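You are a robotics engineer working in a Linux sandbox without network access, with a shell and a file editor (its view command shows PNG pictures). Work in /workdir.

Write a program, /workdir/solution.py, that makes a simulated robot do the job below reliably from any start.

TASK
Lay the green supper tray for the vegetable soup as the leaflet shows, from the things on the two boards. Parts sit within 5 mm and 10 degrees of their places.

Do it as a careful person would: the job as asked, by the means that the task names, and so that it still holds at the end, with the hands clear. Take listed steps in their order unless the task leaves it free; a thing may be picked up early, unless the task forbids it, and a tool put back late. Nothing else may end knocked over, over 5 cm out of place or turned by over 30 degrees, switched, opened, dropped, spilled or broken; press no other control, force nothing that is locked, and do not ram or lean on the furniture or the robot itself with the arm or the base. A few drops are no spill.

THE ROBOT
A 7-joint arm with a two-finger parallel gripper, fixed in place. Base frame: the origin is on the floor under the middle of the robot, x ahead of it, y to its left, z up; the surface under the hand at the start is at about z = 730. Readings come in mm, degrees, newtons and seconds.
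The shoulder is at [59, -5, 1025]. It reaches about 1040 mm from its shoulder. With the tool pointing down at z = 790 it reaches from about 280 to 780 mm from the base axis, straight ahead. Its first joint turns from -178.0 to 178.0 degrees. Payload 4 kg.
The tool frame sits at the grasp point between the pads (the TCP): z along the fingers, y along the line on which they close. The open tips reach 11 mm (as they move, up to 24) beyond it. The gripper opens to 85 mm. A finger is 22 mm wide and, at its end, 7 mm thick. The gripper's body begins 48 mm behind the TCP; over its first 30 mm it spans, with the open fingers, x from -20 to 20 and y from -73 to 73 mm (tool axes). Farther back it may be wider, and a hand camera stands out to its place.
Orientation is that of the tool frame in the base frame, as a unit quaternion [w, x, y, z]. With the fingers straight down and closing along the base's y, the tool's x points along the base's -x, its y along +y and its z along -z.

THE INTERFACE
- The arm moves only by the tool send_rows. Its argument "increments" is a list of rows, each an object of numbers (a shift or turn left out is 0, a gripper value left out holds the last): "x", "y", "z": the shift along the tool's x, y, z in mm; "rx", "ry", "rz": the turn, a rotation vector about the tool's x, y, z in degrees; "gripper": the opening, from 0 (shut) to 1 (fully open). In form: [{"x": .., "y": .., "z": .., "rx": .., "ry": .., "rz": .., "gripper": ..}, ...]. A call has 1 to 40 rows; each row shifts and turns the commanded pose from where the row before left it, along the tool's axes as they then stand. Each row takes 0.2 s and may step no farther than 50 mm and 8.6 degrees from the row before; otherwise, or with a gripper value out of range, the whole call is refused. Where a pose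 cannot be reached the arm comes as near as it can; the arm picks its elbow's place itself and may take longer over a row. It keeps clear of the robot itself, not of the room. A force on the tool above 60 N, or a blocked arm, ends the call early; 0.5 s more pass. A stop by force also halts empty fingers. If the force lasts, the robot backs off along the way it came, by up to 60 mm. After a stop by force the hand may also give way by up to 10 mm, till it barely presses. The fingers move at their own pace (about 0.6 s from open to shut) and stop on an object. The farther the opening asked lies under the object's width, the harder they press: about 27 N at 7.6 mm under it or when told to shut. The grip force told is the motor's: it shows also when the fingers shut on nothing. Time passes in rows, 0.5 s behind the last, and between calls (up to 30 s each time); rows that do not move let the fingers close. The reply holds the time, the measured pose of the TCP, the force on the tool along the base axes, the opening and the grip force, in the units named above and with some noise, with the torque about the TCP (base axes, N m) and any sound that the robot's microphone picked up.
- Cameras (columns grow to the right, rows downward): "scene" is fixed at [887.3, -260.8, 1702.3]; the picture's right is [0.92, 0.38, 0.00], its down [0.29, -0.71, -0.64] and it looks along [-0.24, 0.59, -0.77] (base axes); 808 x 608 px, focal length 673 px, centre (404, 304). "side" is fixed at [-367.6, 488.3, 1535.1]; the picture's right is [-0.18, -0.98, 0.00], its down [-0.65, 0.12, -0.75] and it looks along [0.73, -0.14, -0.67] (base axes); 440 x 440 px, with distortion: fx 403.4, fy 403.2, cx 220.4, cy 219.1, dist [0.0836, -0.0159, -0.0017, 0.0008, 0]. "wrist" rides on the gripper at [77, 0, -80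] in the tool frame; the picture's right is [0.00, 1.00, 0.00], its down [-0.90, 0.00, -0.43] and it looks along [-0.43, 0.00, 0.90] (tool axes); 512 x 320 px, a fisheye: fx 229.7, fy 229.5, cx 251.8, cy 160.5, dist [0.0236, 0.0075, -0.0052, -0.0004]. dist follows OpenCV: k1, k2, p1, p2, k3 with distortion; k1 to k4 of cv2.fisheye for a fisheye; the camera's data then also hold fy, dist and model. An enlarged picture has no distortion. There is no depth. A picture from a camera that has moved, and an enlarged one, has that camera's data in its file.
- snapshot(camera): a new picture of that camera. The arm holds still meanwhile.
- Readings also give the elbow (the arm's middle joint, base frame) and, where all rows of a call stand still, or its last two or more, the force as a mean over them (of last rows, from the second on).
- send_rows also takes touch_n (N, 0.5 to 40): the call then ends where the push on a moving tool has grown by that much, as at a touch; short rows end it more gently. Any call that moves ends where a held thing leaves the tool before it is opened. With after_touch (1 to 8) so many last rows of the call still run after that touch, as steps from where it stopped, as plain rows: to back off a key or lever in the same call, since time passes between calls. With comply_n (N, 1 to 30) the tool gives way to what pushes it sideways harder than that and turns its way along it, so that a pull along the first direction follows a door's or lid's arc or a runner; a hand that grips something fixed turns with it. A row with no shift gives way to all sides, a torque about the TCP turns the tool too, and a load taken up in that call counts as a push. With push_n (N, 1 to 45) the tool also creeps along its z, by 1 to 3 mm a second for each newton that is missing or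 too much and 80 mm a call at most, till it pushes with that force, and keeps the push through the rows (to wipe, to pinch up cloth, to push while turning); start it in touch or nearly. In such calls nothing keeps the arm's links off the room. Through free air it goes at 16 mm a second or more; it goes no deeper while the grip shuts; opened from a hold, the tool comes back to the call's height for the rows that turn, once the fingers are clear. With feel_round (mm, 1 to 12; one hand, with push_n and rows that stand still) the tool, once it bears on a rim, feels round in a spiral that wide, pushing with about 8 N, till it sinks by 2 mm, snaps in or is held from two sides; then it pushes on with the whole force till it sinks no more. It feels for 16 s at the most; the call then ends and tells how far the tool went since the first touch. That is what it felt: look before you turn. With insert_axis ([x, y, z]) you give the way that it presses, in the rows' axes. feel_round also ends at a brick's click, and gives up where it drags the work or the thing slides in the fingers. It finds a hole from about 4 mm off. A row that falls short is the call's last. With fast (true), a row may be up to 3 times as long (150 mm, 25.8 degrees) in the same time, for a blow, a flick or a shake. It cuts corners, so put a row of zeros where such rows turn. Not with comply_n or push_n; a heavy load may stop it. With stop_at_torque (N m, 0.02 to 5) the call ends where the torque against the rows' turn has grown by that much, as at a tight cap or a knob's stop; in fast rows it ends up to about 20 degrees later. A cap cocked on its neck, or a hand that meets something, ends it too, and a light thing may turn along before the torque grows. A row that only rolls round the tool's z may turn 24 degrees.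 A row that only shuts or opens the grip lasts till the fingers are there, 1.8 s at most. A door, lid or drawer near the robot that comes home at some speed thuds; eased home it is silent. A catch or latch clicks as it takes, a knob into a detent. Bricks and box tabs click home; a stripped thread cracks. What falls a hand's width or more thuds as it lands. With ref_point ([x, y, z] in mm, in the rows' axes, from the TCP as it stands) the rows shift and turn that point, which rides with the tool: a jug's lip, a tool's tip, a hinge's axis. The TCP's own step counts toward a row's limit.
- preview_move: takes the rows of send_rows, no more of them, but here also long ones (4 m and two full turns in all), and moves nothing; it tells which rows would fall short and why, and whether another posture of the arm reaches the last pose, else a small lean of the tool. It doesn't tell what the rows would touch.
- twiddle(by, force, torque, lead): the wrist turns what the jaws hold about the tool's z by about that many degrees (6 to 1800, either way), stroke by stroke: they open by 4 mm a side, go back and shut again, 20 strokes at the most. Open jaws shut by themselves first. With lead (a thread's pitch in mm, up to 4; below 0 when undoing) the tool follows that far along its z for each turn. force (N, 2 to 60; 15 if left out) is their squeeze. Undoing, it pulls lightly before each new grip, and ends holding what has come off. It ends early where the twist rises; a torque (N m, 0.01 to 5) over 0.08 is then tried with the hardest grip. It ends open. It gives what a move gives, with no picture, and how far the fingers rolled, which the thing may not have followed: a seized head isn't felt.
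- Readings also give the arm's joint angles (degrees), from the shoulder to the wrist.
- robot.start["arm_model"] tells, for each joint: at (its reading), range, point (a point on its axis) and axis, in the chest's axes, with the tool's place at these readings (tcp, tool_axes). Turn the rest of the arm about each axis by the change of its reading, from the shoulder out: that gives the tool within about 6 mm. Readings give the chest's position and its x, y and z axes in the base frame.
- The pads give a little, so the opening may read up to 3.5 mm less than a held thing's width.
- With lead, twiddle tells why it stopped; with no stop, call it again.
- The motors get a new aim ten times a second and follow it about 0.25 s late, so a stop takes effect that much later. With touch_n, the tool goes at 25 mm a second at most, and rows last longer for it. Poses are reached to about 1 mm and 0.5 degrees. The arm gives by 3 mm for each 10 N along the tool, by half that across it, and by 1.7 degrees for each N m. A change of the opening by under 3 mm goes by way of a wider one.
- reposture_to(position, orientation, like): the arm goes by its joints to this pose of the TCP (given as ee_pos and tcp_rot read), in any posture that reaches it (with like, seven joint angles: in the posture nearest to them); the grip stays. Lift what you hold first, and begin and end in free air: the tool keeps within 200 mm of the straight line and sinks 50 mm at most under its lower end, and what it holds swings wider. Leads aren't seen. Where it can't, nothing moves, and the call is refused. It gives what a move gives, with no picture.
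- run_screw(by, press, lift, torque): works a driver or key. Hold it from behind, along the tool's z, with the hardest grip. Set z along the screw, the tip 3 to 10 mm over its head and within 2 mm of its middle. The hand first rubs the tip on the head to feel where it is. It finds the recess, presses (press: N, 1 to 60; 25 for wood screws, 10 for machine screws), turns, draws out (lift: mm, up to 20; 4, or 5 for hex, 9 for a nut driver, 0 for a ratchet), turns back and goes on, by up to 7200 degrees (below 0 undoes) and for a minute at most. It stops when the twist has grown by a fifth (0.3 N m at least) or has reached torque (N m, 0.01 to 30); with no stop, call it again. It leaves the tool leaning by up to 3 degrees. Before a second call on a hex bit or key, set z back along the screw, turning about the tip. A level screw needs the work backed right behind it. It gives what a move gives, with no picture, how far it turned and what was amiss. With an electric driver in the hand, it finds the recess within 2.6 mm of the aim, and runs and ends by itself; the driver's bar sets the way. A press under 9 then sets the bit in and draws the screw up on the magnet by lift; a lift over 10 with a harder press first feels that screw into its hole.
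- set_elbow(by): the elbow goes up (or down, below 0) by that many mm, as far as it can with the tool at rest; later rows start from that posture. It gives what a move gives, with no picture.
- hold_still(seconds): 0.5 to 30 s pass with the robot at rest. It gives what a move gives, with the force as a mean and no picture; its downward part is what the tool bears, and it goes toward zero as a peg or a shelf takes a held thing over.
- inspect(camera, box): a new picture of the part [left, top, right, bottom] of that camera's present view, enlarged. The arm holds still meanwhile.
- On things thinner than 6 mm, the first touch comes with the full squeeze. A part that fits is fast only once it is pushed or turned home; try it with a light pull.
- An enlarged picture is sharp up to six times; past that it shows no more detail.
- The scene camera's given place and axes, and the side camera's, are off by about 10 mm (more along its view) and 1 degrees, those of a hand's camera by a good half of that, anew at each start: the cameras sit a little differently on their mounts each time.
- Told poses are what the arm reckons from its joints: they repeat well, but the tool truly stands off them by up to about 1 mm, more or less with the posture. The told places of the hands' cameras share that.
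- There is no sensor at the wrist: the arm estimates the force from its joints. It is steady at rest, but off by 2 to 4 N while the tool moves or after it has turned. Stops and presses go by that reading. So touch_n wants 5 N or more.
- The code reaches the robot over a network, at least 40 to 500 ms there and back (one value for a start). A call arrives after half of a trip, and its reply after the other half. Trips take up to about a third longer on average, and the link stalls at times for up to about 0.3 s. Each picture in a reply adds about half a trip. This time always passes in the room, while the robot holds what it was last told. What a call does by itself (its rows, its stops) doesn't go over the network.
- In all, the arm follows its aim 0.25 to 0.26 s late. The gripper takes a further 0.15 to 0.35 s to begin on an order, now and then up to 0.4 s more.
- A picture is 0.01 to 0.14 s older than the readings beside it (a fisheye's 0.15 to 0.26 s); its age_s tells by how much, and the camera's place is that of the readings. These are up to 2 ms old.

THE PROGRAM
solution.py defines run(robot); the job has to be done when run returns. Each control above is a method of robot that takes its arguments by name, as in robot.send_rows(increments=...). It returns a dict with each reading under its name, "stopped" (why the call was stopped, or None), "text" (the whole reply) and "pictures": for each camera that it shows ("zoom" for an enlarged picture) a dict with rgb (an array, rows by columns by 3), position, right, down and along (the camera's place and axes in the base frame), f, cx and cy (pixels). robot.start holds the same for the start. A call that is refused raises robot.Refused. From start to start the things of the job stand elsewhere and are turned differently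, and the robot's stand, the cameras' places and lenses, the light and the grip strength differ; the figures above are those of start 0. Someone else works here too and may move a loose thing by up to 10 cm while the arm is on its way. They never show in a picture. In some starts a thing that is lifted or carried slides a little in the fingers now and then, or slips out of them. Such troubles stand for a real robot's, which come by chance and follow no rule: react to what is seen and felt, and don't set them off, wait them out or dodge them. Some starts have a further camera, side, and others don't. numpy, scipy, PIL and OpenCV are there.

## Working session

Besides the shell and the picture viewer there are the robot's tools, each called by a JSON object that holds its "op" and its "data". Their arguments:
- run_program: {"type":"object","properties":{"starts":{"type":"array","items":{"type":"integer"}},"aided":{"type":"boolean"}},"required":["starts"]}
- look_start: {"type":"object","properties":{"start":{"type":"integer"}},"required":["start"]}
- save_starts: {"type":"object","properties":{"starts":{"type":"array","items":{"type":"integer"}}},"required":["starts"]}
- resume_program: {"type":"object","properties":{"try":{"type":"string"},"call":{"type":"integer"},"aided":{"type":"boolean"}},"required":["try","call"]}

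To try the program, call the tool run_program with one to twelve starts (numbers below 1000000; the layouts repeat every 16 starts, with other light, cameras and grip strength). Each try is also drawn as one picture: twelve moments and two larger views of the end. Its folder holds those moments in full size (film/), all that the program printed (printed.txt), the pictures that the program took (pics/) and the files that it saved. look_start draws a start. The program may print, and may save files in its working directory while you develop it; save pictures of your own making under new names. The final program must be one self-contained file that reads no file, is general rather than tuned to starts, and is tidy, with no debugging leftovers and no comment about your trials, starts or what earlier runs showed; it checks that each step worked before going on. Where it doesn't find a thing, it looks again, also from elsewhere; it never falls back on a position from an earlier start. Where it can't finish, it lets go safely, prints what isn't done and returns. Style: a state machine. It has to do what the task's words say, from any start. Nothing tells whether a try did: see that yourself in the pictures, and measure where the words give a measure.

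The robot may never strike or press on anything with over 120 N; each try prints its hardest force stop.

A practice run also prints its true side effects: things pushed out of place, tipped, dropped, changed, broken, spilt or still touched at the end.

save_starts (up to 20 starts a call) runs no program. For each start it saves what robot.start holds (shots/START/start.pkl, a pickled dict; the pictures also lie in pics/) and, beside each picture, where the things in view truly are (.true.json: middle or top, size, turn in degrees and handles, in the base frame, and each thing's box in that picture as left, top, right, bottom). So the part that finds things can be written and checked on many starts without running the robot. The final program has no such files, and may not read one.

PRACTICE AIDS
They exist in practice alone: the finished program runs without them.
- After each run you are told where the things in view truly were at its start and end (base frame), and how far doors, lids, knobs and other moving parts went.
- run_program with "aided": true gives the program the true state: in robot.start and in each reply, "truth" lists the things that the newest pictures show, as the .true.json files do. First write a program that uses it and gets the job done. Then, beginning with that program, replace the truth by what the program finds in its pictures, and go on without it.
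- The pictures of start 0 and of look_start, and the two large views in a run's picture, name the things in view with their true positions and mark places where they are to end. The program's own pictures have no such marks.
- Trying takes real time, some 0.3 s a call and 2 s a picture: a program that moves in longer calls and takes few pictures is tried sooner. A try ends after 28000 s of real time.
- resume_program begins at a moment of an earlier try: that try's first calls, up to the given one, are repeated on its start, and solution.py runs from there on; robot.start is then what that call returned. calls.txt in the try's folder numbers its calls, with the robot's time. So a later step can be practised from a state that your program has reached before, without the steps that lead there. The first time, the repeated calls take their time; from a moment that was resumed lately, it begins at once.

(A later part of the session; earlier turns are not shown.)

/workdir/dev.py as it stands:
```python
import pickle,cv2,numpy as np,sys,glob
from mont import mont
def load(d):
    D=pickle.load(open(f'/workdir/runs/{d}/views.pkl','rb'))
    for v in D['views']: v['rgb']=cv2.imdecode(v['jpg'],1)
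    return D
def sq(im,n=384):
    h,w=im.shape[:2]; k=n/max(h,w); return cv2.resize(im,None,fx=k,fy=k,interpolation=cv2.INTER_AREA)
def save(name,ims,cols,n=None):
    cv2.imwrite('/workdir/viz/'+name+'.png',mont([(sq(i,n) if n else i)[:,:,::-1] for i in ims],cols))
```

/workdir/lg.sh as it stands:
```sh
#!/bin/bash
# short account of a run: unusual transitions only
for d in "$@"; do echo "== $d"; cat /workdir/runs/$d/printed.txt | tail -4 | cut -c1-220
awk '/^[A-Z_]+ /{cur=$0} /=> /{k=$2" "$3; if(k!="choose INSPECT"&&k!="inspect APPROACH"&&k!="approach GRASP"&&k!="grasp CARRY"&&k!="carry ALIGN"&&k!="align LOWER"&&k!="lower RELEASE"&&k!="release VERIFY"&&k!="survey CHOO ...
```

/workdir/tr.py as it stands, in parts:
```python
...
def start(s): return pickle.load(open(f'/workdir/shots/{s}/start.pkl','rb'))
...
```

```bash
cd /workdir; cat src/d_fit.py src/e_models.py
```

```text
# ---------------------------------------------------------------- matching solids to pictures

SCATTER = np.r_[np.zeros((1, 6)), np.random.default_rng(0).normal(size=(63, 6))]


class Sighting(typing.NamedTuple):
    """A fitted pose, the shares of its edges and colours that the pictures bear out, and how many views show it."""
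    pose: np.ndarray
    support: float = 0.0
    fill: float = 0.0
    seen: float = 0.0

    @property
    def merit(self):
        return self.support * min(self.fill / 0.5, 1.0)


def hidden(points, camera_pose, bodies):
    """Which points the bodies (solid, pose) hide from a camera."""
    to_camera = inverse(camera_pose)
    local = apply(to_camera, points)
    depth = np.maximum(local[:, 2], 1.0)
    rays = (local / depth[:, None]).astype(np.float32)
    covered = local[:, 2] < 5
    for solid, pose in bodies:
        placed = to_camera @ pose
        centre = apply(placed, solid.centre)
        near = (np.linalg.norm(np.cross(unit(rays), centre), axis=1) < solid.radius) & ~covered
        if not near.any():
            continue
        facing = ((apply(inverse(placed), (0, 0, 0)) - solid.middles) * solid.normals).sum(1) > 1e-3
        a, b, c = apply(placed, solid.vertices)[solid.faces[facing]].transpose(1, 0, 2)
        walls = np.array([np.cross(b, c), np.cross(c, a), np.cross(a, b)])
        walls = (walls / (walls[0] * a).sum(1)[:, None]).astype(np.float32)
        shares = rays[near] @ walls.transpose(0, 2, 1)
        covered[near] = ((shares.min(0) > 0) & (shares.sum(0) * (depth[near, None] - 2.5) > 1)).any(1)
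    return covered


def contour(solid, pose, view, bodies, count=160):
    """Visible points on the solid's edges: place, outward normal in the picture, colour, weight, whether a border."""
    eye = apply(inverse(pose), view.eye)
    front = (((eye - solid.middles) * solid.normals).sum(1) > 0)[solid.sides]
    border = (front[:, 0] != front[:, 1]) | (front.all(1) & solid.border)
    chosen = np.flatnonzero(border | (front.all(1) & solid.crease))
    edges = np.r_[np.where(front[chosen, :1], solid.edges[chosen], solid.edges[chosen, ::-1]), solid.marks]
    faces = np.r_[np.where(front[chosen, 0], *solid.sides[chosen].T), np.zeros(len(solid.marks), int)]
    weights = np.r_[np.where(border[chosen], 1.0, 0.4), np.ones(len(solid.marks))]
    border = np.r_[border[chosen], np.zeros(len(solid.marks), bool)]
    corners = apply(pose, solid.vertices)[edges]
    spans = np.diff(view.project(corners), axis=1)[:, 0]
    lengths = np.linalg.norm(spans, axis=1) + 1e-6
    ends = np.cumsum(lengths)
    spots = (np.arange(count) + 0.5) / count * ends[-1]
    which = np.searchsorted(ends, spots)
    share = ((ends[which] - spots) / lengths[which])[:, None]
    points = corners[which, 0] * share + corners[which, 1] * (1 - share)
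    keep = view.shows(view.project(points))
    keep[keep] = ~hidden(points[keep], view.pose, [(solid, pose)] + bodies + view.bodies)
    which = which[keep]
    return points[keep], unit(spans[which, ::-1] * (-1, 1)), solid.paint[faces[which]], weights[which], border[which]


def edge_candidates(view, pixels, normals, paints, border, scale, reach):
    """The likeliest edges within reach (mm) along each normal: their offsets (mm) and merits (0 to 1)."""
    depth, sharpness = max(round(1.8 * scale), 2), max(0.3 * scale, 1.1)
    offsets = np.arange(-int(reach * scale) - 2 * depth, int(reach * scale) + 2 * depth + 1)
    spots = pixels[:, None] + offsets[:, None] * normals[:, None]
    sideways = (normals[:, ::-1] * (1, -1))[:, None] * sharpness
    rgb = np.mean([sample(view.rgb, spots + k * sideways) for k in (-2, -1, 0, 1, 2)], axis=0, dtype=np.float32)
    grey = rgb.mean(2, keepdims=True)
    slope = ndimage.gaussian_filter1d(2.5 * rgb - 1.5 * grey, sharpness, axis=1, order=1) * sharpness
    strength = np.linalg.norm(slope / (ndimage.uniform_filter1d(grey, 2 * depth + 1, axis=1) + 15), axis=2)
    colour = ndimage.uniform_filter1d(view.colour_at(paints, spots), depth | 1, axis=1)
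    inside, outside = np.roll(colour, depth, axis=1), np.roll(colour, -depth, axis=1)
    agreement = np.where(border[:, None], inside * (1 - 0.5 * outside), np.maximum(inside, outside))
    before, after = np.roll(strength, 1, axis=1), np.roll(strength, -1, axis=1)
    peaks = (strength > before) & (strength >= after) & (abs(offsets) <= reach * scale) & view.shows(spots, 4)
    merits = peaks * strength ** 2 / (strength ** 2 + 0.05 ** 2) * (0.3 + 0.7 * agreement)
    places = (offsets + peak_shift(before, strength, after).clip(-1, 1)) / scale
    best = np.argsort(-merits, axis=1)[:, :5]
    return np.take_along_axis(places, best, 1), np.take_along_axis(merits, best, 1)


def edge_system(solid, pose, views, bodies, pivot, reach):
    """Edge candidates of all views, and how each edge point moves with the pose and with its view's own error."""
    nudges = pivot @ frame(*(0.1 * np.eye(6)).reshape(6, 2, 3).swapaxes(0, 1)) @ inverse(pivot)
    rows = []
    for k, view in enumerate(views):
        points, normals, paints, weights, border = contour(solid, pose, view, bodies)
        if len(points) < 8:
            continue
        pixels, scale = view.project(points), view.scale_at(points.mean(0))
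        slopes = np.zeros((len(points), 6 + 2 * len(views)))
        slopes[:, :6] = ((view.project(apply(nudges, points)) - pixels) * normals).sum(2).T / (0.1 * scale)
        slopes[:, 6 + 2 * k:8 + 2 * k] = normals * (0.3 if view.camera.on_hand else 0.9)
        candidates = edge_candidates(view, pixels, normals, paints, border, scale, max(reach, 4 / scale))
        rows.append((slopes, *candidates, weights * min(scale, 1.5), np.full(len(points), 0.7 / scale)))
    return [np.concatenate(column) for column in zip(*rows)]


def fit(solid, guess, views, bodies, spread, pivot=None):
    """The pose that suits the views best; spread gives the guess's doubt along and about the pivot's axes."""
    pivot = frame(guess[:3, 3]) if pivot is None else pivot
    spread = np.array(spread, float)
    stiffness = np.r_[spread ** -2, np.ones(2 * len(views))]
    doubt = spread[:3].max() + np.radians(spread[3:].max()) * solid.radius / 2
    change, pose, support = np.zeros(6), guess, 0.0
    for reach, scatter in ((min(2.5 * doubt + 2, 28), 1.0), (min(doubt + 2, 7), 0.2), (2.5, 0.0)):
        system = edge_system(solid, pose, views, bodies, pivot, reach)
        if not system:
            return Sighting(guess)
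        slopes, places, merits, weights, grain = system
        starts = SCATTER[:int(63 * scatter) + 1] * spread * scatter
        values = np.pad(starts, ((0, 0), (0, 2 * len(views))))
        anchor = np.r_[change, np.zeros(2 * len(views))]
        for tolerance in np.geomspace(reach / 2.5, max(reach / 12, 0.5), 6):
            width = np.hypot(tolerance, grain)
            gaps = (places - (values @ slopes.T)[..., None]).astype(np.float32)
            pulls = merits * np.exp(-0.5 * (gaps / width[:, None]) ** 2)
            best = pulls.argmax(2)[..., None]
            gap, pull = (np.take_along_axis(table, best, 2)[..., 0] for table in (gaps, pulls))
            weighted = slopes.T * (pull * weights / (4 * np.hypot(0.5, width / 3) ** 2))[:, None]
            drive = weighted @ gap[..., None] - (stiffness * (values + anchor))[..., None]
            values = values + np.linalg.solve(weighted @ slopes + np.diag(stiffness), drive)[..., 0]
        supports = pull @ weights / weights.sum()
        winner = (supports - 0.002 * (stiffness * (values + anchor) ** 2)[:, :6].sum(1)).argmax()
        change, support = change + values[winner, :6], supports[winner]
        pose = pivot @ frame(values[winner, :3], values[winner, 3:6]) @ inverse(pivot) @ pose
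    return Sighting(pose, support, *colour_fill(solid, pose, views, bodies))


def colour_fill(solid, pose, views, bodies):
    """How well the solid's visible surface has its colours, and the sum of its visible shares over the views."""
    points, faces = solid.surface(200)
    points, normals = apply(pose, points), solid.normals[faces] @ pose[:3, :3].T
    total = weight = seen = 0.0
    for view in views:
        facing = (unit(view.eye - points) * normals).sum(1).clip(0) * (solid.paint[faces] != "any")
        facing[facing > 0] *= ~hidden(points[facing > 0], view.pose, [(solid, pose)])
        pixels = view.project(points)
        visible = facing * view.shows(pixels)
        visible[visible > 0] *= ~hidden(points[visible > 0], view.pose, bodies + view.bodies)
        total += visible @ view.colour_at(solid.paint[faces], pixels)
        weight += visible.sum()
        seen += visible.sum() / max(facing.sum(), 1e-6)
    return total / max(weight, 1e-6), seen


def colour_volume(paints, views, points):
    """How far all views that show a point agree that it has one of the colours."""
    roots, counts = np.zeros(points.shape[:-1], np.float32), np.zeros(points.shape[:-1], np.float32)
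    middle = points.reshape(-1, 3).mean(0)
    for view in views:
        coarse = grid(*(np.arange(4, size, 8) for size in view.size[::-1]))[:, ::-1]
        clear = ~hidden(view.on_level(coarse, middle[2]), view.pose, view.bodies)
        clear = cv2.resize(clear.reshape(len(range(4, view.size[1], 8)), -1).astype(np.float32), tuple(view.size))
        share = cv2.blur(sum(view.colours[paint] / np.float32(255) for paint in paints), (5, 5))
        found = sample(np.dstack([np.sqrt(share.clip(0)) * clear, clear]), view.project(points))
        roots += found[..., 0]
        counts += found[..., 1]
    return (roots / (counts + 0.3)) ** 2


def probes(solid, attitude):
    """Points within the solid's coloured skin, and points a little beside it."""
    count = int(max(solid.areas.sum() / 250, 100))
    points, faces = solid.surface(count)
    within = apply(attitude, (points - solid.normals[faces])[solid.paint[faces] != "any"])
    beside = apply(attitude, solid.surface(3000)[0]) + 15 * heading(137.5 * np.arange(3000))
    walls = ConvexHull(apply(attitude, solid.vertices)[:, :2]).equations
    beside = beside[(beside[:, :2] @ walls[:, :2].T + walls[:, 2]).max(1) > 6]
    return within, beside[::int(len(beside) / (0.6 * count)) + 1]


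def proposals(solid, attitudes, views, region, half, levels, cell=5.0):
    """Rough poses in a region (its frame and half sizes) where the colours form the solid's shape, best first."""
    corners = apply(attitudes, solid.vertices)
    pad = int((abs(corners[..., :2]).max() + 15) / cell) + 2
    counts = [int(2 * side / cell) + 1 for side in half]
    axes = [np.arange(-pad, count + pad) * cell - side for count, side in zip(counts, half)]
    axes.append(np.arange(0, corners[..., 2].max() + max(levels) + 2 * cell, cell))
    points = apply(region, grid(*axes)).reshape(*map(len, axes), 3)
    volume = np.ascontiguousarray(colour_volume(COLOURS.keys() & set(solid.paint), views, points).transpose(2, 0, 1))

    def mean_at(spots):
        cells = np.round(spots / cell).astype(int) + (pad, pad, 0)
        return sum(volume[max(k, 0), i:i + counts[0], j:j + counts[1]] for i, j, k in cells) / len(cells)

    trials, scores = [], []
    for attitude in attitudes:
        within, beside = probes(solid, attitude)
        trials += [raised(attitude, level) for level in levels]
        scores += [mean_at(within + level * UP) - mean_at(beside + level * UP) for level in levels]
    best, choice = np.max(scores, axis=0), np.argmax(scores, axis=0)
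    tops = np.argwhere((best == ndimage.maximum_filter(best, 5)) & (best > max(0.4 * best.max(), 0.05)))
    return [region @ flat(i * cell - half[0], j * cell - half[1]) @ trials[choice[i, j]]
            for i, j in sorted(tops.tolist(), key=lambda top: -best[tuple(top)])]

# ---------------------------------------------------------------- the things of the job

TRAY_FLOOR, BOARD_TOP, HOLE_FLOOR, SAUCER_WELL, RACK_FLOOR = 3.4, 9.0, 6.5, 4.0, 6.3
HOLES = {"olive oil cruet": (-73, 19.0), "salt pot": (-24, 16.5), "pepper pot": (24, 16.5),
         "almond oil cruet": (73, 19.0)}
RACK_PITCH = 25.5
BOARD_SLOTS = [(78, -85), (78, -49), (78, -13)]


def pot_solid(colour):
    return Solid(lathe([(15.4, 0), (15.5, 48.5), (12.5, 57.8), (7.5, 59.9), (0.5, 61)], colour, 28))


def cruet_solid(glass, label, cap):
    profile = [(18, 0), (18, 34), (18, 61.5), (18, 70.5), (9.5, 90), (9.5, 101.7), (10.8, 101.7), (10.8, 116)]
    return Solid(lathe(profile, ["any", "any", label, glass, glass, glass, cap, cap, cap], 28))


def tray_solid():
    profile = [(5, 0), (0, 15), (1.5, 15.4), (5, 8), (8, 4.8), (12, TRAY_FLOOR)]
    return Solid(loft([rounded(319.4 - 2 * inset, 213.6 - 2 * inset, 24.3 - inset, z) for inset, z in profile], "tray"))


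def board_solid(slots):
    ribs = [box((x - 30, y + side - 2.5, BOARD_TOP), (x + 30, y + side + 2.5, 24.8), "wood")
            for x, y in slots for side in (-9.8, 9.8)]
    return Solid(loft([rounded(279.5, 214.6, 12.5, z) for z in (0, BOARD_TOP - 0.5)], "wood"), *ribs)


def block_solid():
    return Solid(box((-99.8, -26.8, 0), (99.8, 26.8, 25.6), "walnut"),
                 marks=[circle(radius, 25.6) + (x, 0, 0) for x, radius in HOLES.values()])


def saucer_solid():
    profile = [(33, 0), (36, 1.5), (50, 9), (61, 16.8), (60, 17.9), (48, 10.5), (34, SAUCER_WELL)]
    return Solid(lathe(profile, "yellow", 48))


def bowl_solid():
    outside = [(25, 0), (25, 6), (36.1, 12), (42.6, 20), (47.4, 30), (50.4, 42), (52, 54), (49, 54.2)]
    inside = [(47.4, 42), (44.4, 30), (39.5, 21), (32, 13), (20, 8)]
    return Solid(lathe(outside + inside, ["any"] * 4 + ["yellow"] * 4 + ["white"] * 6, 48))


def rack_solid():
    section = [(-5.9, 3.6), (5.9, 3.6), (5.9, 24.4), (2.2, 30.5), (-2.2, 30.5), (-5.9, 24.4)]
    fins = [loft([[(x, place * RACK_PITCH + y, z) for y, z in section] for x in (-25.6, 25.6)], "white")
            for place in (-1.5, -0.5, 0.5, 1.5)]
    return Solid(box((-26.7, -45, 0), (26.7, 45, 4.8), "white"), *fins)


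def toast_solid():
    side = [(45.6, 0), (45, 34), (47, 44), (43.5, 50), (36, 54), (20, 56)]
    outline = side + [(0, 57.4)] + [(-x, z) for x, z in side[::-1]]
    return Solid(loft([[(x, y, z) for x, z in outline] for y in (-5.3, 5.3)], "toast"))


def spoon_solid():
    """The spoon as it lies, handle towards +x: place, half width, rim and keel of each section."""
    sections = [(-61, 3.3, 26, 22), (-58, 8.4, 25.4, 16), (-53, 13.5, 22.7, 9), (-43, 17.8, 18.8, 5),
                (-33, 18.5, 13.8, 2.5), (-22, 16.3, 10.6, 0.5), (-10, 12.3, 8, 1), (2, 9.1, 7, 2), (15, 7.2, 6.9, 2),
                (35, 6.8, 6.6, 1.4), (55, 6.8, 5.8, 0.5), (61, 5.2, 4.5, 0.5), (63.7, 2.5, 3.7, 1.5)]
    return Solid(loft([[(x, half * np.cos(a), rim - (rim - keel) * np.sin(a)) for a in np.linspace(0, np.pi, 7)]
                       for x, half, rim, keel in sections], "yellow"))


class Grip(typing.NamedTuple):
    """A way to hold a thing: the tool's pose in the thing's frame, and the finger gaps that go with it."""
    pose: np.ndarray
    width: float
    opening: float
    release: float
    run_up: float
    cost: float


def grips(spots, leans, width, opening, release, run_up, depth=0.0, side=np.eye(4)):
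    """Grips at each spot (x, y, z, cost), which comes to lie depth behind the tips; either way round, at each lean."""
    return [Grip(frame(spot) @ side @ tool_pose((0, 0, 0), yaw, (0, lean)) @ frame((0, 0, depth - tip_reach(width))),
                 width, opening, release, run_up, cost + (lean / 40) ** 2)
            for *spot, cost in spots for yaw in (0, 180) for lean in leans]


def level_grips(spots, leans, *gaps, side=np.eye(4)):
    """Grips whose lowest pad corners come down to the spots."""
    return [grip for lean in leans for grip in
            grips([(x, y, z + 11 * abs(np.sin(np.radians(lean))), cost) for x, y, z, cost in spots], [lean], *gaps,
                  side=side)]


class Thing:
    """Something on the table. It looks the same when turned by its period; a round one has period 0."""

    def __init__(self, name, solid, period, holds=(), support=None, place=None, sunk=0.0, may_lie=False):
        self.name, self.solid, self.period, self.grips = name, solid, period, holds
        self.support, self.place, self.sunk, self.may_lie = support, place, sunk, may_lie
        self.pose, self.laid = None, False

    @property
    def centre(self):
        return apply(self.pose, self.solid.centre)

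    @property
    def goal(self):
        return self.support.pose @ self.place

    @property
    def turns(self):
        """The turns about its axis that leave it looking the same."""
        return np.array([flat(0, 0, 0, yaw) for yaw in range(0, 360, self.period or 10)])

    def attitudes(self, fallen):
        """The ways in which it may rest on level ground at the origin."""
        rests = [flat(0, 0, 0, yaw) for yaw in range(0, self.period or 1, 10)]
        if fallen and self.may_lie:
            lying = frame((0, 0, self.solid.high[1]), (90, 0, 0)) @ frame(-self.solid.centre)
            rests += [flat(0, 0, 0, yaw) @ lying for yaw in range(0, 360, 12)]
        return np.array(rests)

    def nearest_turn(self, pose, model):
        """The look-alike of a pose that is most like the model pose."""
        if self.period:
            return min(pose @ self.turns, key=lambda turned: difference(turned, model)[1])
        return pose @ flat(0, 0, 0, bearing((inverse(pose) @ model)[:3, 0]))

    def offset_between(self, own, pose):
        """How far (mm) and by what angle (degrees) one of its poses is off another."""
        own = self.nearest_turn(own, pose)
        marks = [(0, 0, 0), self.solid.centre]
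        return np.linalg.norm(apply(own, marks) - apply(pose, marks), axis=1).max(), difference(own, pose)[1]


def supper_things():
    """The tray, the two boards, and the parts in the order of the leaflet with their places."""
    leans, steep, crosswise = range(-45, 46, 15), range(-60, 61, 15), flat(0, 0, 0, 90)
    tray = Thing("tray", tray_solid(), 180)
    boards = [Thing("board", board_solid(slots), 180) for slots in ([], BOARD_SLOTS)]
    block_spots = [(x, 0, 12.5, (x / 45) ** 2) for x in range(-60, 61, 15)]
    block = Thing("cruet block", block_solid(), 180, level_grips(block_spots, leans, 54, 68, 61, 32),
                  tray, flat(0, 67, TRAY_FLOOR))
    pot_grips = grips([(0, 0, 37, 0), (0, 0, 44, 0.7)], leans, 31, 45, 39, 55, 11)
    pot_grips += grips([(0, 0, 40, 1.5)], steep, 31, 45, 39, 50, 5)
    cruet_grips = grips([(0, 0, 65, 0)], leans, 36, 50, 44, 80, 11) + grips([(0, 0, 60, 1.5)], steep, 36, 50, 44, 75, 5)
    shakers = [Thing(name, solid, 0, holds, block, flat(HOLES[name][0], 0, HOLE_FLOOR), 19, may_lie=True)
               for name, solid, holds in [("salt pot", pot_solid("white"), pot_grips),
                                          ("pepper pot", pot_solid("black"), pot_grips),
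                                          ("olive oil cruet", cruet_solid("green", "blue", "red"), cruet_grips),
                                          ("almond oil cruet", cruet_solid("oil", "purple", "white"), cruet_grips)]]
    saucer_grips = grips([(0, -52.5, 12.2, 0)], [0], 4, 12, 10, 32, side=frame(turn=(50, 0, 0)))
    saucer_grips += grips([(0, -53.5, 13.2, 1)], [-20, 0, 20], 4, 12, 10, 32, side=frame(turn=(46, 0, 0)))
    saucer = Thing("saucer", saucer_solid(), 0, saucer_grips, tray, flat(-83, -31, TRAY_FLOOR))
    bowl_grips = grips([(0, -47.5, 36, 0)], leans, 4, 20, 13, 38, side=frame(turn=(10, 0, 0)))
    bowl = Thing("bowl", bowl_solid(), 0, bowl_grips, saucer, flat(0, 0, SAUCER_WELL))
    rack_spots = [(0, 0, 6, 0), (0, 0, 12, 0.5), (0, RACK_PITCH, 6, 1), (0, -RACK_PITCH, 6, 1)]
    rack = Thing("toast rack", rack_solid(), 180, level_grips(rack_spots, leans, 53, 68, 61, 42, side=crosswise),
                 tray, flat(98, -31, TRAY_FLOOR))
    toast_spots = [(x, 0, z, abs(x) / 20 + cost) for x in (-18, 0, 18) for z, cost in ((36, 0), (43, 0.5), (50.5, 2))]
    toasts = [Thing("toast", toast_solid(), 180, level_grips(toast_spots, leans, 11, 20, 15, 36),
                    rack, flat(0, slot * RACK_PITCH, RACK_FLOOR), 24, may_lie=True) for slot in (1, -1, 0)]
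    spoon_spots = [(12, 0, 0.8, 0), (27, 0, 0.8, 0.4), (40, 0, 0.8, 1)]
    spoon = Thing("spoon", spoon_solid(), 360, level_grips(spoon_spots, range(-24, 25, 12), 14, 28, 20, 30),
                  tray, flat(13.3, -38, TRAY_FLOOR, -90))
    return tray, boards, [block, *shakers, saucer, bowl, rack, *toasts, spoon]
```

```bash
cd /workdir; cat src/f_table.py exp/devtail.py dv.py off.py
```

```text
# ---------------------------------------------------------------- what is known of the table

STRIP_DEPTH, STRIP_LENGTH, BOARD_OFFSET = 165.0, 545.0, 340.0
FAINT, SURE = 0.12, 0.27
SETTLED = (1.5, 1.5, 0.4, 0.3, 0.3, 1.5)
LOOSE = (3.0, 3.0, 3.0, 4.0, 4.0, 4.0)
ROUGH = (6.0, 6.0, 4.0, 6.0, 6.0, 6.0)


class Relief:
    """The height of things over the table, in a square round a point."""

    BANDS = np.r_[0:16:1, 16:64:2, 64:148:4]

    def __init__(self, things, centre, half, cell, table_z):
        self.corner, self.cell = np.array([centre[0] - half, centre[1] - half, table_z]), cell
        self.heights = np.zeros((int(2 * half / cell) + 1,) * 2, np.float32)
        for thing in things:
            i, j, z = self.cells(apply(thing.pose, thing.solid.cloud))
            np.maximum.at(self.heights, (i, j), z)
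        self.heights[[0, -1]] = self.heights[:, [0, -1]] = 0
        self.heights = cv2.morphologyEx(self.heights, cv2.MORPH_CLOSE, np.ones((3, 3)))

    def cells(self, points):
        local = points - self.corner
        i, j = np.moveaxis(np.rint(local[..., :2] / self.cell).astype(int).clip(0, len(self.heights) - 1), -1, 0)
        return i, j, local[..., 2].astype(np.float32)

    def widen(self, margin):
        size = 2 * round(margin / self.cell) + 1
        self.heights = cv2.dilate(self.heights, cv2.getStructuringElement(cv2.MORPH_ELLIPSE, (size, size)))

    def depth(self, points):
        """How far points lie under the relief."""
        i, j, z = self.cells(points)
        return self.heights[i, j] - z

    def distances(self):
        return np.array([cv2.distanceTransform((self.heights < band + 0.5).astype(np.uint8), cv2.DIST_L2, 5)
                         for band in self.BANDS]).clip(0, 100) * self.cell

    def room(self, points):
        """The level distance of points from anything higher than they are; their depth, negated, when inside."""
        i, j, z = self.cells(points)
        band = np.searchsorted(self.BANDS, z).clip(0, len(self.BANDS) - 1)
        depth = self.heights[i, j] - z
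        return np.where(depth > 0, -depth, self.distances[band, i, j] - self.cell / 2)


class Table:
    """Where the things stand, as far as pictures have shown."""

    def __init__(self, height):
        self.z = height
        self.tray, self.boards, self.parts = supper_things()
        self.things = [self.tray, *self.boards, *self.parts]
        self.strip = None

    def known(self, *but):
        return [thing for thing in self.things if thing.pose is not None and thing not in but]

    def relief(self, centre, half, cell, *but):
        near = [thing for thing in self.known(*but)
                if abs(thing.centre - centre)[:2].max() < half + thing.solid.radius]
        return Relief(near, centre, half, cell, self.z)

    def outskirts(self, points):
        """How far points lie beyond the strip of tray and boards, and how high other things may stand there."""
        x, y, _ = np.moveaxis(apply(inverse(self.strip), points), -1, 0)
        beyond = np.maximum(y - STRIP_DEPTH, np.minimum(abs(x) - STRIP_LENGTH, y + 60))
        return beyond, self.z + (beyond > 0) * (65 + 0.4 * beyond + 1.4 * (y - 290).clip(0)).clip(0, 320)

    def fit(self, thing, guess, views, spread, pivot=None):
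        """Fits a thing to the six views that show it best."""
        centre = apply(guess, thing.solid.centre)
        ball = centre + thing.solid.radius * grid(*[(-0.4, 0, 0.4)] * 3)
        bodies = [(other.solid, other.pose) for other in self.known(thing)
                  if np.linalg.norm(other.centre - centre) < 300]

        def worth(view):
            shown = view.shows(view.project(ball)) & ~hidden(ball, view.pose, view.bodies)
            return shown.mean() * view.scale_at(centre) ** 0.5 * (1.5 if view.camera.on_hand else 1.0)

        return fit(thing.solid, guess, sorted(views, key=worth)[-6:], bodies, spread, pivot)

    def fit_resting(self, thing, guess, views, spread):
        """Fits a thing, and takes it to rest level unless the pictures say otherwise."""
        free = self.fit(thing, guess, views, spread)
        if free.merit < SURE / 3:
            return free
        if thing.offset_between(free.pose, guess)[0] > 4:
            free = self.fit(thing, free.pose, views, LOOSE)
        levels = [self.z] + ([self.z + BOARD_TOP, self.z + TRAY_FLOOR] if thing.support else [])
        if thing.support and thing.support.pose is not None and np.hypot(*(thing.goal - free.pose)[:2, 3]) < 20:
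            levels = [thing.goal[2, 3]]
        x, y, z = free.pose[:3, 3]
        level = min(levels, key=lambda height: abs(height - z))
        if tilt_of(free.pose) > 7 or (abs(level - z) > 4 and thing.support):
            return free
        upright = flat(x, y, level, bearing(free.pose[:3, 0]))
        resting = self.fit(thing, upright, views, SETTLED)
        return resting if resting.merit > 0.88 * free.merit or not thing.support else free

    def crowds(self, thing, pose):
        """Whether a thing at this pose would stand where another of its sort is known to be."""
        points = apply(pose, thing.solid.cloud[::40])
        for other in self.known(thing, thing.support):
            local = apply(inverse(other.pose), points)
            within = ((local > other.solid.low - 4) & (local < other.solid.high + 4)).all(1)
            if bool(other.support) == bool(thing.support) and within.mean() > 0.5:
                return True
        return False

    def search(self, thing, views, region, half, fallen=False):
        """The best sighting of a thing in a region."""
        levels = (0,) if not thing.support else (4, 20) if fallen else (4,)
        guesses = proposals(thing.solid, thing.attitudes(fallen), views, region, half, levels)
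        guesses = [guess for guess in guesses[:30] if not self.crowds(thing, guess)][:8 if thing.support else 4]
        sightings = [self.fit_resting(thing, guess, views, ROUGH) for guess in guesses]
        sightings = [sighting for sighting in sightings if not self.crowds(thing, sighting.pose)]
        return max(sightings, key=lambda sighting: sighting.merit, default=Sighting(region))

    def riders(self, thing):
        """The laid parts that stand on a thing."""
        return [rider for part in self.parts if part.laid and part.support is thing
                for rider in (part, *self.riders(part))]

    def carry(self, thing, pose):
        """Gives a thing a new pose; what stands on it goes along."""
        for rider in self.riders(thing):
            rider.pose = pose @ inverse(thing.pose) @ rider.pose
        thing.pose = pose

    def put(self, thing, pose):
        """Notes where a thing was seen, turned as much like before as its looks allow."""
        self.carry(thing, thing.nearest_turn(pose, self.strip if thing.pose is None else thing.pose))

    def spot_tray(self, views):
        """Lays the strip roughly on the tray, its y away from the robot; returns whether the views show a tray."""
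        guesses = proposals(self.tray.solid, self.tray.attitudes(False), views, flat(400, 0, self.z), (400, 700), (0,), 10)
        if guesses:
            self.strip = self.tray.nearest_turn(guesses[0], flat(0, 0, 0, bearing(guesses[0][:3, 3]) - 90))
        return bool(guesses)

    def take_stock(self, views):
        """Finds the tray, the boards and the parts in views of the whole strip."""
        for thing in self.things:
            thing.pose = None
        if not self.find(self.tray, views, flat(*self.strip[:2, 3], self.z), (140, 140)):
            return False
        self.strip = flat(*self.tray.centre[:2], self.z, bearing(self.tray.pose[:3, 0]))
        if all([self.find(board, views, self.strip @ flat(side * BOARD_OFFSET, 0), (140, 140))
                for board, side in zip(self.boards, (-1, 1))]):
            left, right = (board.centre for board in self.boards)
            self.strip = flat(*(left + self.tray.centre + right)[:2] / 3, self.z, bearing(right - left))
        for part in self.parts:
            self.find(part, views, self.strip @ flat(0, 50), (600, 240))
        return True

    def find(self, thing, views, region, half, fallen=False):
        """Notes where a thing most likely is; returns whether anything like it was seen."""
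        sighting = self.search(thing, views, region, half, fallen)
        if sighting.merit > FAINT:
            self.put(thing, sighting.pose)
        return sighting.merit > FAINT

    def track(self, thing, views):
        """Brings a thing's pose up to date; returns whether the views show it."""
        sighting = self.fit_resting(thing, thing.pose, views, LOOSE)
        if sighting.merit < 1.5 * SURE:
            other = self.search(thing, views, flat(*thing.centre[:2], self.z), (130, 130), fallen=True)
            sighting = other if other.merit > 1.25 * sighting.merit else sighting
        if sighting.merit > SURE:
            self.put(thing, sighting.pose)
        return sighting.merit > SURE

    def watch(self, views, centre, radius, *but):
        """Checks that the things round a point are still where they were, as far as the views show."""
        for thing in self.known(*but, *self.boards):
            if np.linalg.norm(thing.centre - centre) < radius:
                sighting = self.fit(thing, thing.pose, views, SETTLED)
                if sighting.seen > 0.6 and sighting.merit < SURE:
                    self.track(thing, views)


# ======== development tail
import pickle, time, os
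LOG = open('log.txt', 'w')
def log(*a): print(*a, file=LOG, flush=True)
np.set_printoptions(precision=1, suppress=True, linewidth=200)
DEV = dict(truth=[], n=0, job=None)
NAMES = {'tray': 'green supper tray', 'saucer': 'yellow saucer', 'bowl': 'yellow bowl', 'spoon': 'yellow spoon', 'toast': 'toast half'}
def true_of(thing):
    c = [t for t in DEV['truth'] if t['name'] == NAMES.get(thing.name, thing.name) and 'centre' in t]
    if not c or thing.pose is None: return ''
    t = min(c, key=lambda t: np.linalg.norm(t['centre'] - thing.centre))
    return f"TRUE err {thing.centre - t['centre']} yaw {wrap(bearing(thing.pose[:3, 0]) - t['yaw'], thing.period or .01):.1f} tilt {t['tilt']}"
_follow = Arm.follow
def follow(s, poses, gap=None, **o):
    st = _follow(s, poses, gap, **o); r = s.reading
    extra = ' / '.join(l for l in r['text'].split('\n') if ':' not in l[:32] and 'joints allow' not in l or l.startswith('sound') or l.startswith('heard'))
    log('    f', len(poses), f"t{r['time']}", 'z', round(s.tool[2, 3] - 730), 'err', s.tool[:3, 3] - poses[-1][:3, 3], rotation_of(inverse(poses[-1]) @ s.tool), 'F', r['contact_force'], 'gap', r['finger_gap'], 'j7', r['joint angles'][6], o or '', (st or '')[:70], extra[:200])
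    return st
Arm.follow = follow
def picture(s, camera, box):
    r = s.robot.inspect(camera=camera.name, box=box); p = r['pictures']['zoom']
    if 'truth' in r: DEV['truth'] = [t for t in DEV['truth'] if t['name'] not in {u['name'] for u in r['truth']}] + list(r['truth'])
    v = View(p, camera, s.arm.tool, s.arm.bodies(camera)); v.n = DEV['n']; DEV['n'] += 1; j = DEV['job']
    d = {k: p[k] for k in p if k != 'rgb'}
    d.update(jpg=cv2.imencode('.jpg', p['rgb'][:, :, ::-1], [1, 95, cv2.IMWRITE_JPEG_SAMPLING_FACTOR, cv2.IMWRITE_JPEG_SAMPLING_FACTOR_444])[1], cam=camera.name, tool=s.arm.tool, gap=s.arm.gap, elbow=s.arm.elbow, truth=r.get('truth'), state=DEV['state'],
             poses=[t.pose for t in j.table.things], laid=[t.laid for t in j.table.things], z=j.table.z, strip=j.table.strip, corr=camera.correction, white=camera.white, mount=camera.mount, held=j.held, part=j.table.things.index(j.part) if j.part else None)
    with open('views.pkl', 'ab') as f: pickle.dump(d, f)
    log('    pic', v.n, camera.name)
    return v
Eyes.picture = picture
_fit = Table.fit
def tfit(s, thing, guess, views, spread, pivot=None):
    r = _fit(s, thing, guess, views, spread, pivot)
    if DEV['state'] not in ('survey',) and not DEV.get('quiet'):
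        log('      fit', thing.name, spread[0], len(views), f'sup {r.support:.2f} fill {r.fill:.2f} seen {r.seen:.1f}', 'moved', apply(r.pose, thing.solid.centre) - apply(guess, thing.solid.centre), rotation_of(r.pose @ inverse(guess)))
    return r
Table.fit = tfit
_search = Table.search
def tsearch(s, thing, *a, **k):
    DEV['quiet'] = True; r = _search(s, thing, *a, **k); DEV['quiet'] = False
    log('      search', thing.name, f'sup {r.support:.2f} fill {r.fill:.2f} seen {r.seen:.1f}', apply(inverse(s.strip), apply(r.pose, thing.solid.centre)), 'tilt', round(tilt_of(r.pose)))
    return r
Table.search = tsearch
def wrap_state(name):
    f = getattr(Job, name)
    def g(s):
        DEV.update(job=s, state=name); t0 = time.process_time(); log(name.upper(), s.part.name if s.part else '', f"t{s.arm.reading['time']}")
        r = f(s); p = s.part; note = ''
        if name == 'inspect' and r is State.APPROACH:
            A = p.pose @ s.plan.grip.pose; note = f'cost {s.plan.cost:.1f} lean {180 - tilt_of(A):.0f} strain {s.arm.strain(A):.1f} at {apply(inverse(s.table.strip), p.pose[:3, 3])} tilt {tilt_of(p.pose):.0f} grip {apply(s.plan.grip.pose, (0, 0, tip_reach(s.plan.grip.width)))}'
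        if name == 'align': note = f'hold change {(s.held @ s.plan.grip.pose)[:3, 3]} {rotation_of(s.held @ s.plan.grip.pose)} support {true_of(p.support)}'
        if name == 'verify': note = f'offset {np.array(p.offset_between(p.pose, p.goal))} {(inverse(p.goal) @ p.pose)[:3, 3]} laid {p.laid}'
        if name == 'review': note = ' '.join(str(np.array(q.offset_between(q.pose, q.goal))) for q in s.table.parts)
        if name == 'survey': note = f'z {s.table.z:.1f} ' + ''.join(f'\n   {q.name} {true_of(q)}' for q in s.table.things if true_of(q))
        log('  =>', name, r.name, f'cpu {time.process_time() - t0:.1f}', note, true_of(p) if p and name in ('inspect', 'approach', 'align', 'verify') else '')
        DEV.setdefault('trace', []).append(name)
        return r
    setattr(Job, name, g)
for _s in State:
    if _s is not State.END: wrap_state(_s.name.lower())
def run(robot):
    t0 = time.time(); pickle.dump(robot.start, open('start.pkl', 'wb')); job = Job(robot); job.run()
    print('real', round(time.time() - t0), 'cpu', round(time.process_time()), dict(collections.Counter(DEV['trace'])))
from off import *
np.set_printoptions(precision=1,suppress=True,linewidth=200)
class Run:
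    def __init__(s,d):
        s.d=glob.glob(f'/workdir/runs/{d}')[0]; s.R=[]
        with open(s.d+'/views.pkl','rb') as f:
            while True:
                try: s.R.append(pickle.load(f))
                except EOFError: break
        s.start=pickle.load(open(s.d+'/start.pkl','rb')); s.arm=Arm(FakeRobot(s.start)); s.cams={n:Camera(n,p,s.arm.tool) for n,p in s.start['pictures'].items()}
        for r in s.R: s.cams[r['cam']].correction=r['corr']; s.cams[r['cam']].white=r['white']
    def view(s,n):
        r=dict(s.R[n]); r['rgb']=np.ascontiguousarray(cv2.imdecode(r['jpg'],1)[:,:,::-1]); a=s.arm; a.tool,a.gap,a.elbow=r['tool'],r['gap'],r['elbow']; a.aim=a.tool; c=s.cams[r['cam']]
        v=View(r,c,r['tool'],a.bodies(c)); v.n=n; return v
    def views(s,*n): return [s.view(k) for k in n]
    def table(s,n):
        r=s.R[n]; tb=Table(r['z']); tb.strip=r['strip']
        for t,p,l in zip(tb.things,r['poses'],r['laid']): t.pose,t.laid=p,l
        return tb
    def show(s,ns,cols=4,size=400,which=None,name='t'):
        ims=[]
        for n in ns:
            v=s.view(n); tb=s.table(n); im=v.rgb.copy(); k=s.R[n]['part']
            for t in [tb.things[i] for i in (which if which is not None else [k] if k else [])]: im=draw(v,t.solid,t.pose,im=im,n=150)
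            cv2.putText(im,f"{n} {s.R[n]['state']}",(5,25),0,.8,(255,255,0),2); ims.append(im)
        save(name,ims,cols,size)
# offline access to survey datasets
from dev import *
import os,time,types,tr as TR
for f in sorted(glob.glob('/workdir/src/[a-i]_*.py')):
    if '0.py' not in f: exec(compile(open(f).read(),f,'exec'))
class FakeRobot:
    def __init__(s,start): s.start=start
def survey(s,recal=False):
    d=os.path.basename(glob.glob(f'/workdir/runs/0[01]?_start{s}')[0]); D=load(d); arm=Arm(FakeRobot(D['start']))
    cams={n:Camera(n,p,arm.tool) for n,p in D['start']['pictures'].items()}; V=[]
    for v in D['views']:
        arm.tool,arm.gap,arm.elbow=v['tool'],v['gap'],v['elbow']; c=cams[v['cam']]; V.append(View(v,c,v['tool'],arm.bodies(c)))
    T=TR.truth(s%16); f=f'/workdir/runs/{d}/cal.pkl'
    if recal or not os.path.exists(f):
        t=time.time(); z,sc=calibrate(V,np.array(T['green supper tray']['centre']),730.)
        print(s,len(V),'z',round(z,2),'scatter',round(sc,2),'wrist',np.round(np.r_[cams['wrist'].correction[:3,3],rotation_of(cams['wrist'].correction)],1),round(time.time()-t,1),flush=True)
        pickle.dump(dict(z=z,cams={k:c.correction for k,c in cams.items()},own=[v.own for v in V]),open(f,'wb'))
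    C=pickle.load(open(f,'rb'))
    for k in cams: cams[k].correction=C['cams'][k]
    for v,o in zip(V,C['own']): v.own=o
    for c in cams.values(): c.white=cloth_white([v.rgb for v in V if v.camera is c])
    return V,T,C['z'],arm
def draw(v,solid,pose,bodies=(),im=None,col=(0,255,255),n=400):
    im=v.rgb.copy() if im is None else im
    for p in v.project(contour(solid,pose,v,list(bodies),n)[0]): cv2.circle(im,(int(round(p[0]*4)),int(round(p[1]*4))),3,col,-1,cv2.LINE_AA,2)
    return im
def crop(v,im,c,r,n=300):
    p=v.project(c); k=v.scale_at(c)*r; M=np.array([[n/2/k,0,n/2-p[0]*n/2/k],[0,n/2/k,n/2-p[1]*n/2/k]]); return cv2.warpAffine(im,M,(n,n))
if __name__=='__main__':
    for s in range(16,32): survey(s,True)
```

```bash
cd /workdir; ./lg.sh 013_start7 | cut -c1-200 | head -70; ls runs/013_start7; head -5 runs/013_start7/calls.txt | cut -c1-300; python3 -c "
import pickle
s=pickle.load(open('runs/013_start7/start.pkl','rb')); print(s['arm_model']); print(s['text'][:1500])"
```

```text
== 013_start7
Not done, as the toast could not be put in its place: toast, spoon.
real 906 cpu 72 {'survey': 1, 'choose': 17, 'inspect': 28, 'approach': 27, 'grasp': 16, 'carry': 16, 'align': 17, 'lower': 10, 'release': 10, 'verify': 10, 'put_back': 6, 'search': 6, 'give_up': 1}
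194: APPROACH pepper pot t128.0 => approach INSPECT cpu 0.1  TRUE err [-1.4  2.1 -0.2] yaw 0.0 tilt 0
407: ALIGN saucer t261.5 => align PUT_BACK cpu 0.3 hold change [ 0.2 -2.3  8.9] [-7.  -2.2 -0.4] support TRUE err [ 0.1  1.1 -1.1] yaw 0.4 tilt 0 TRUE err [-5.9  5.  -4.8] yaw
414: PUT_BACK saucer t261.5 => put_back SEARCH cpu 0.0  
469: ALIGN saucer t313.4 => align PUT_BACK cpu 0.3 hold change [-1.3 -2.7  8.2] [-6.8 -0.5  0.2] support TRUE err [-0.   1.6 -1.5] yaw 0.4 tilt 0 TRUE err [-6.4  5.6 -3.9] yaw
476: PUT_BACK saucer t313.4 => put_back SEARCH cpu 0.0  
550: VERIFY saucer t376.0 m can: row 30 (row 30: joint 5, 7 at its end (1 is at the shoulder); short by 6.0 mm and 7.0 degrees)
563: INSPECT bowl t396.8  can: row 13 (row 13: joint 6, 7 at its end (1 is at the shoulder); short by 14.0 mm and 7.0 degrees)
564: INSPECT bowl t396.8 rm can: row 2 (row 2: joint 6, 7 at its end (1 is at the shoulder); short by 15.0 mm and 7.0 degrees)
575: APPROACH bowl t405.7 rm can: row 2 (row 2: joint 6, 7 at its end (1 is at the shoulder); short by 18.0 mm and 7.0 degrees)
576: APPROACH bowl t405.7 rm can: row 2 (row 2: joint 6, 7 at its end (1 is at the shoulder); short by 18.0 mm and 7.0 degrees)
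577: APPROACH bowl t405.7 => approach INSPECT cpu 0.0  TRUE err [-0.1  0.5 -0.1] yaw -0.0 tilt 0
579: INSPECT bowl t412.4 rm can: row 6 (row 6: joint 6, 7 at its end (1 is at the shoulder); short by 11.0 mm and 1.0 degrees)
591: APPROACH bowl t419.0 rm can: row 2 (row 2: joint 6, 7 at its end (1 is at the shoulder); short by 31.0 mm and 2.0 degrees)
592: APPROACH bowl t419.0 rm can: row 2 (row 2: joint 6, 7 at its end (1 is at the shoulder); short by 20.0 mm and 1.0 degrees)
593: APPROACH bowl t419.0 => approach INSPECT cpu 0.0  TRUE err [-0.7  0.9  0.1] yaw -0.0 tilt 0
595: INSPECT bowl t425.6 arm can: row 2 (row 2: joint 6, 7 at its end (1 is at the shoulder); short by 4.0 mm and 6.0 degrees)
596: INSPECT bowl t425.6 arm can: row 2 (row 2: joint 6, 7 at its end (1 is at the shoulder); short by 4.0 mm and 6.0 degrees)
607: APPROACH bowl t431.0 rm can: row 2 (row 2: joint 6, 7 at its end (1 is at the shoulder); short by 18.0 mm and 6.0 degrees)
608: APPROACH bowl t431.0 rm can: row 2 (row 2: joint 6, 7 at its end (1 is at the shoulder); short by 18.0 mm and 6.0 degrees)
609: APPROACH bowl t431.0 => approach INSPECT cpu 0.0  TRUE err [-0.6  0.8  0.1] yaw -0.0 tilt 0
658: VERIFY bowl t469.9 arm can: row 9 (row 9: joint 6, 7 at its end (1 is at the shoulder); short by 6.0 mm and 6.0 degrees)
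659: VERIFY bowl t469.9 rm can: row 2 (row 2: joint 6, 7 at its end (1 is at the shoulder); short by 10.0 mm and 6.0 degrees)
674: INSPECT toast rack t475.9 rm can: row 2 (row 2: joint 6, 7 at its end (1 is at the shoulder); short by 34.0 mm and 3.0 degrees)
675: INSPECT toast rack t475.9 rm can: row 2 (row 2: joint 6, 7 at its end (1 is at the shoulder); short by 34.0 mm and 3.0 degrees)
687: APPROACH toast rack t482.3 rm can: row 2 (row 2: joint 6, 7 at its end (1 is at the shoulder); short by 31.0 mm and 3.0 degrees)
688: APPROACH toast rack t482.3 rm can: row 2 (row 2: joint 6, 7 at its end (1 is at the shoulder); short by 29.0 mm and 3.0 degrees)
689: APPROACH toast rack t482.3 => approach INSPECT cpu 0.0  TRUE err [-0.2 -0.3  0.3] yaw 0.4 tilt 0
738: VERIFY toast rack t526.9  can: row 15 (row 15: joint 6, 7 at its end (1 is at the shoulder); short by 14.0 mm and 6.0 degrees)
739: VERIFY toast rack t526.9 rm can: row 2 (row 2: joint 6, 7 at its end (1 is at the shoulder); short by 14.0 mm and 7.0 degrees)
751: INSPECT toast t534.4 rm can: row 2 (row 2: joint 6, 7 at its end (1 is at the shoulder); short by 12.0 mm and 1.0 degrees)
752: INSPECT toast t534.4 rm can: row 2 (row 2: joint 6, 7 at its end (1 is at the shoulder); short by 29.0 mm and 3.0 degrees)
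761: APPROACH toast t540.5 rm can: row 3 (row 3: joint 6, 7 at its end (1 is at the shoulder); short by 30.0 mm and 3.0 degrees)
762: APPROACH toast t540.5 rm can: row 2 (row 2: joint 6, 7 at its end (1 is at the shoulder); short by 12.0 mm and 1.0 degrees)
763: APPROACH toast t540.5 => approach INSPECT cpu 0.0  TRUE err [-0.2  0.1 -0.6] yaw -0.1 tilt 0
824: INSPECT toast t595.3 rm can: row 8 (row 8: joint 6, 7 at its end (1 is at the shoulder); short by 39.0 mm and 3.0 degrees)
825: INSPECT toast t595.3 e arm can: row 2 (row 2: joint 7 at its end (1 is at the shoulder); short by 37.0 mm and 3.0 degrees)
834: APPROACH toast t603.2 rm can: row 2 (row 2: joint 6, 7 at its end (1 is at the shoulder); short by 25.0 mm and 2.0 degrees)
835: APPROACH toast t603.2 e arm can: row 2 (row 2: joint 7 at its end (1 is at the shoulder); short by 12.0 mm and 1.0 degrees)
836: APPROACH toast t603.2 => approach INSPECT cpu 0.0  TRUE err [-0.7  0.5 -0.7] yaw 0.0 tilt 0
898: INSPECT toast t657.9 arm can: row 10 (row 10: joint 7 at its end (1 is at the shoulder); short by 35.0 mm and 4.0 degrees)
899: INSPECT toast t657.9 e arm can: row 2 (row 2: joint 7 at its end (1 is at the shoulder); short by 37.0 mm and 5.0 degrees)
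907: APPROACH toast t666.5 e arm can: row 2 (row 2: joint 7 at its end (1 is at the shoulder); short by 31.0 mm and 2.0 degrees)
908: APPROACH toast t666.5 e arm can: row 2 (row 2: joint 7 at its end (1 is at the shoulder); short by 30.0 mm and 2.0 degrees)
909: APPROACH toast t666.5 => approach INSPECT cpu 0.0  TRUE err [-0.   0.2 -0.7] yaw -0.2 tilt 0
945: ALIGN toast t702.9 => align PUT_BACK cpu 0.8 hold change [-0.3 -0.6  0.4] [-0.6 -0.4  0.1] support TRUE err [-0.9  0.3 -0.8] yaw 0.6 tilt 0 TRUE err [-0.5  0.6 -1.5] yaw
951: PUT_BACK toast t702.9 => put_back SEARCH cpu 0.0  
1010: ALIGN toast t761.0 => align PUT_BACK cpu 0.6 hold change [-1.7 -0.7 -0. ] [-0.1  0.4  0. ] support TRUE err [-1.3  0.4 -0.9] yaw 0.4 tilt 0 TRUE err [ 0.3 -0.4 -0.4] yaw
1016: PUT_BACK toast t761.0 => put_back SEARCH cpu 0.0  
1041: INSPECT toast t796.0 arm can: row 22 (row 22: joint 7 at its end (1 is at the shoulder); short by 12.0 mm and 6.0 degrees)
1042: INSPECT toast t796.0 e arm can: row 2 (row 2: joint 7 at its end (1 is at the shoulder); short by 13.0 mm and 6.0 degrees)
1050: APPROACH toast t807.2 he arm can: row 7 (row 7: joint 7 at its end (1 is at the shoulder); short by 5.0 mm and 6.0 degrees)
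1051: APPROACH toast t807.2 he arm can: row 2 (row 2: joint 7 at its end (1 is at the shoulder); short by 3.0 mm and 3.0 degrees)
1052: APPROACH toast t807.2 => approach INSPECT cpu 0.0  TRUE err [-0.7  1.1 -0.7] yaw 0.1 tilt 0
1054: INSPECT toast t815.1 he arm can: row 2 (row 2: joint 7 at its end (1 is at the shoulder); short by 8.0 mm and 5.0 degrees)
1055: INSPECT toast t815.1 he arm can: row 2 (row 2: joint 7 at its end (1 is at the shoulder); short by 8.0 mm and 5.0 degrees)
1063: APPROACH toast t821.0 e arm can: row 2 (row 2: joint 7 at its end (1 is at the shoulder); short by 14.0 mm and 5.0 degrees)
1064: APPROACH toast t821.0 he arm can: row 2 (row 2: joint 7 at its end (1 is at the shoulder); short by 7.0 mm and 5.0 degrees)
1065: APPROACH toast t821.0 => approach INSPECT cpu 0.0  TRUE err [-0.3  0.9 -0.5] yaw 0.1 tilt 0
1101: ALIGN toast t857.8 => align PUT_BACK cpu 0.9 hold change [-0.2 -0.5  0.2] [-0.7 -0.   0.1] support TRUE err [-1.   0.4 -0.7] yaw 0.5 tilt 0 TRUE err [-0.8  1.2 -1.5] yaw
1107: PUT_BACK toast t857.8 => put_back SEARCH cpu 0.0  
1109: SEARCH toast t872.2 m can: row 27 (row 27: joint 6, 7 at its end (1 is at the shoulder); short by 7.0 mm and 5.0 degrees)
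1110: SEARCH toast t872.2 arm can: row 2 (row 2: joint 6, 7 at its end (1 is at the shoulder); short by 8.0 mm and 6.0 degrees)
1167: ALIGN toast t919.0 => align PUT_BACK cpu 0.5 hold change [-0.8 -0.6  0.2] [-0.   0.1 -0.3] support TRUE err [-0.9 -0.1 -0.6] yaw 0.4 tilt 0 TRUE err [ 0.6 -0.6  0.1] yaw
1173: PUT_BACK toast t919.0 => put_back SEARCH cpu 0.0  
1175: SEARCH toast t932.4  can: row 25 (row 25: joint 6, 7 at its end (1 is at the shoulder); short by 10.0 mm and 7.0 degrees)
1176: SEARCH toast t932.4 arm can: row 2 (row 2: joint 6, 7 at its end (1 is at the shoulder); short by 9.0 mm and 6.0 degrees)
1199: INSPECT toast t950.6 arm can: row 18 (row 18: joint 7 at its end (1 is at the shoulder); short by 10.0 mm and 6.0 degrees)
calls.txt
film
film.png
log.txt
pics
printed.txt
solution.py
start.pkl
views.pkl
1 0.2 s inspect
2 0.6 s inspect
3 0.9 s inspect
4 4.7 s send_rows
5 4.9 s inspect
{'at': [56.19, 17.01, -1.0, 89.41, 0.3, 73.56, 122.81], 'range': [[-175.0, 175.0], [-126.0, 126.0], [-175.0, 175.0], [2.0, 145.0], [-175.0, 175.0], [-117.0, 117.0], [-175.0, 175.0]], 'point': [[60.0, 0.0, -128.4], [64.5, -3.0, 0.0], [104.0, 44.6, 201.2], [132.9, 99.2, 402.4], [235.7, 270.8, 343.5], [290.6, 356.3, 313.6], [290.5, 356.5, 146.1]], 'axis': [[0.0, 0.0, 1.0], [-0.8309, 0.5565, 0.0], [-0.1628, -0.2431, -0.9563], [-0.8401, 0.5425, 0.0051], [-0.5191, -0.8066, 0.2826], [-0.8409, 0.5412, 0.0001], [-0.0001, -0.0003, 1.0]], 'slides': [False, False, False, False, False, False, False], 'tcp': [290.5, 356.5, 4.1], 'tool_axes': [[-1.0, -0.0008, -0.0001], [-0.0008, 1.0, 0.0003], [0.0001, 0.0003, -1.0]]}
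time: 0.0
ee_pos: [290.3, 356.6, 1029.1]
tcp_rot: [0.0, -0.001, 1.0, 0.0]
contact_force: [0.0, 0.0, 0.0]
moment: [0.0, 0.0, 0.0]
finger_gap: 85.2
grasp_force: 0.0
joint angles: [56.2, 17.0, -1.0, 89.4, 0.3, 73.6, 122.8]
elbow: [133.0, 99.0, 1427.0]
chest position: [-0.0, 0.1, 1024.8]
chest axes: [[1.0, 0.0004, 0.0], [-0.0004, 1.0, 0.0], [0.0, 0.0, 1.0]]
```

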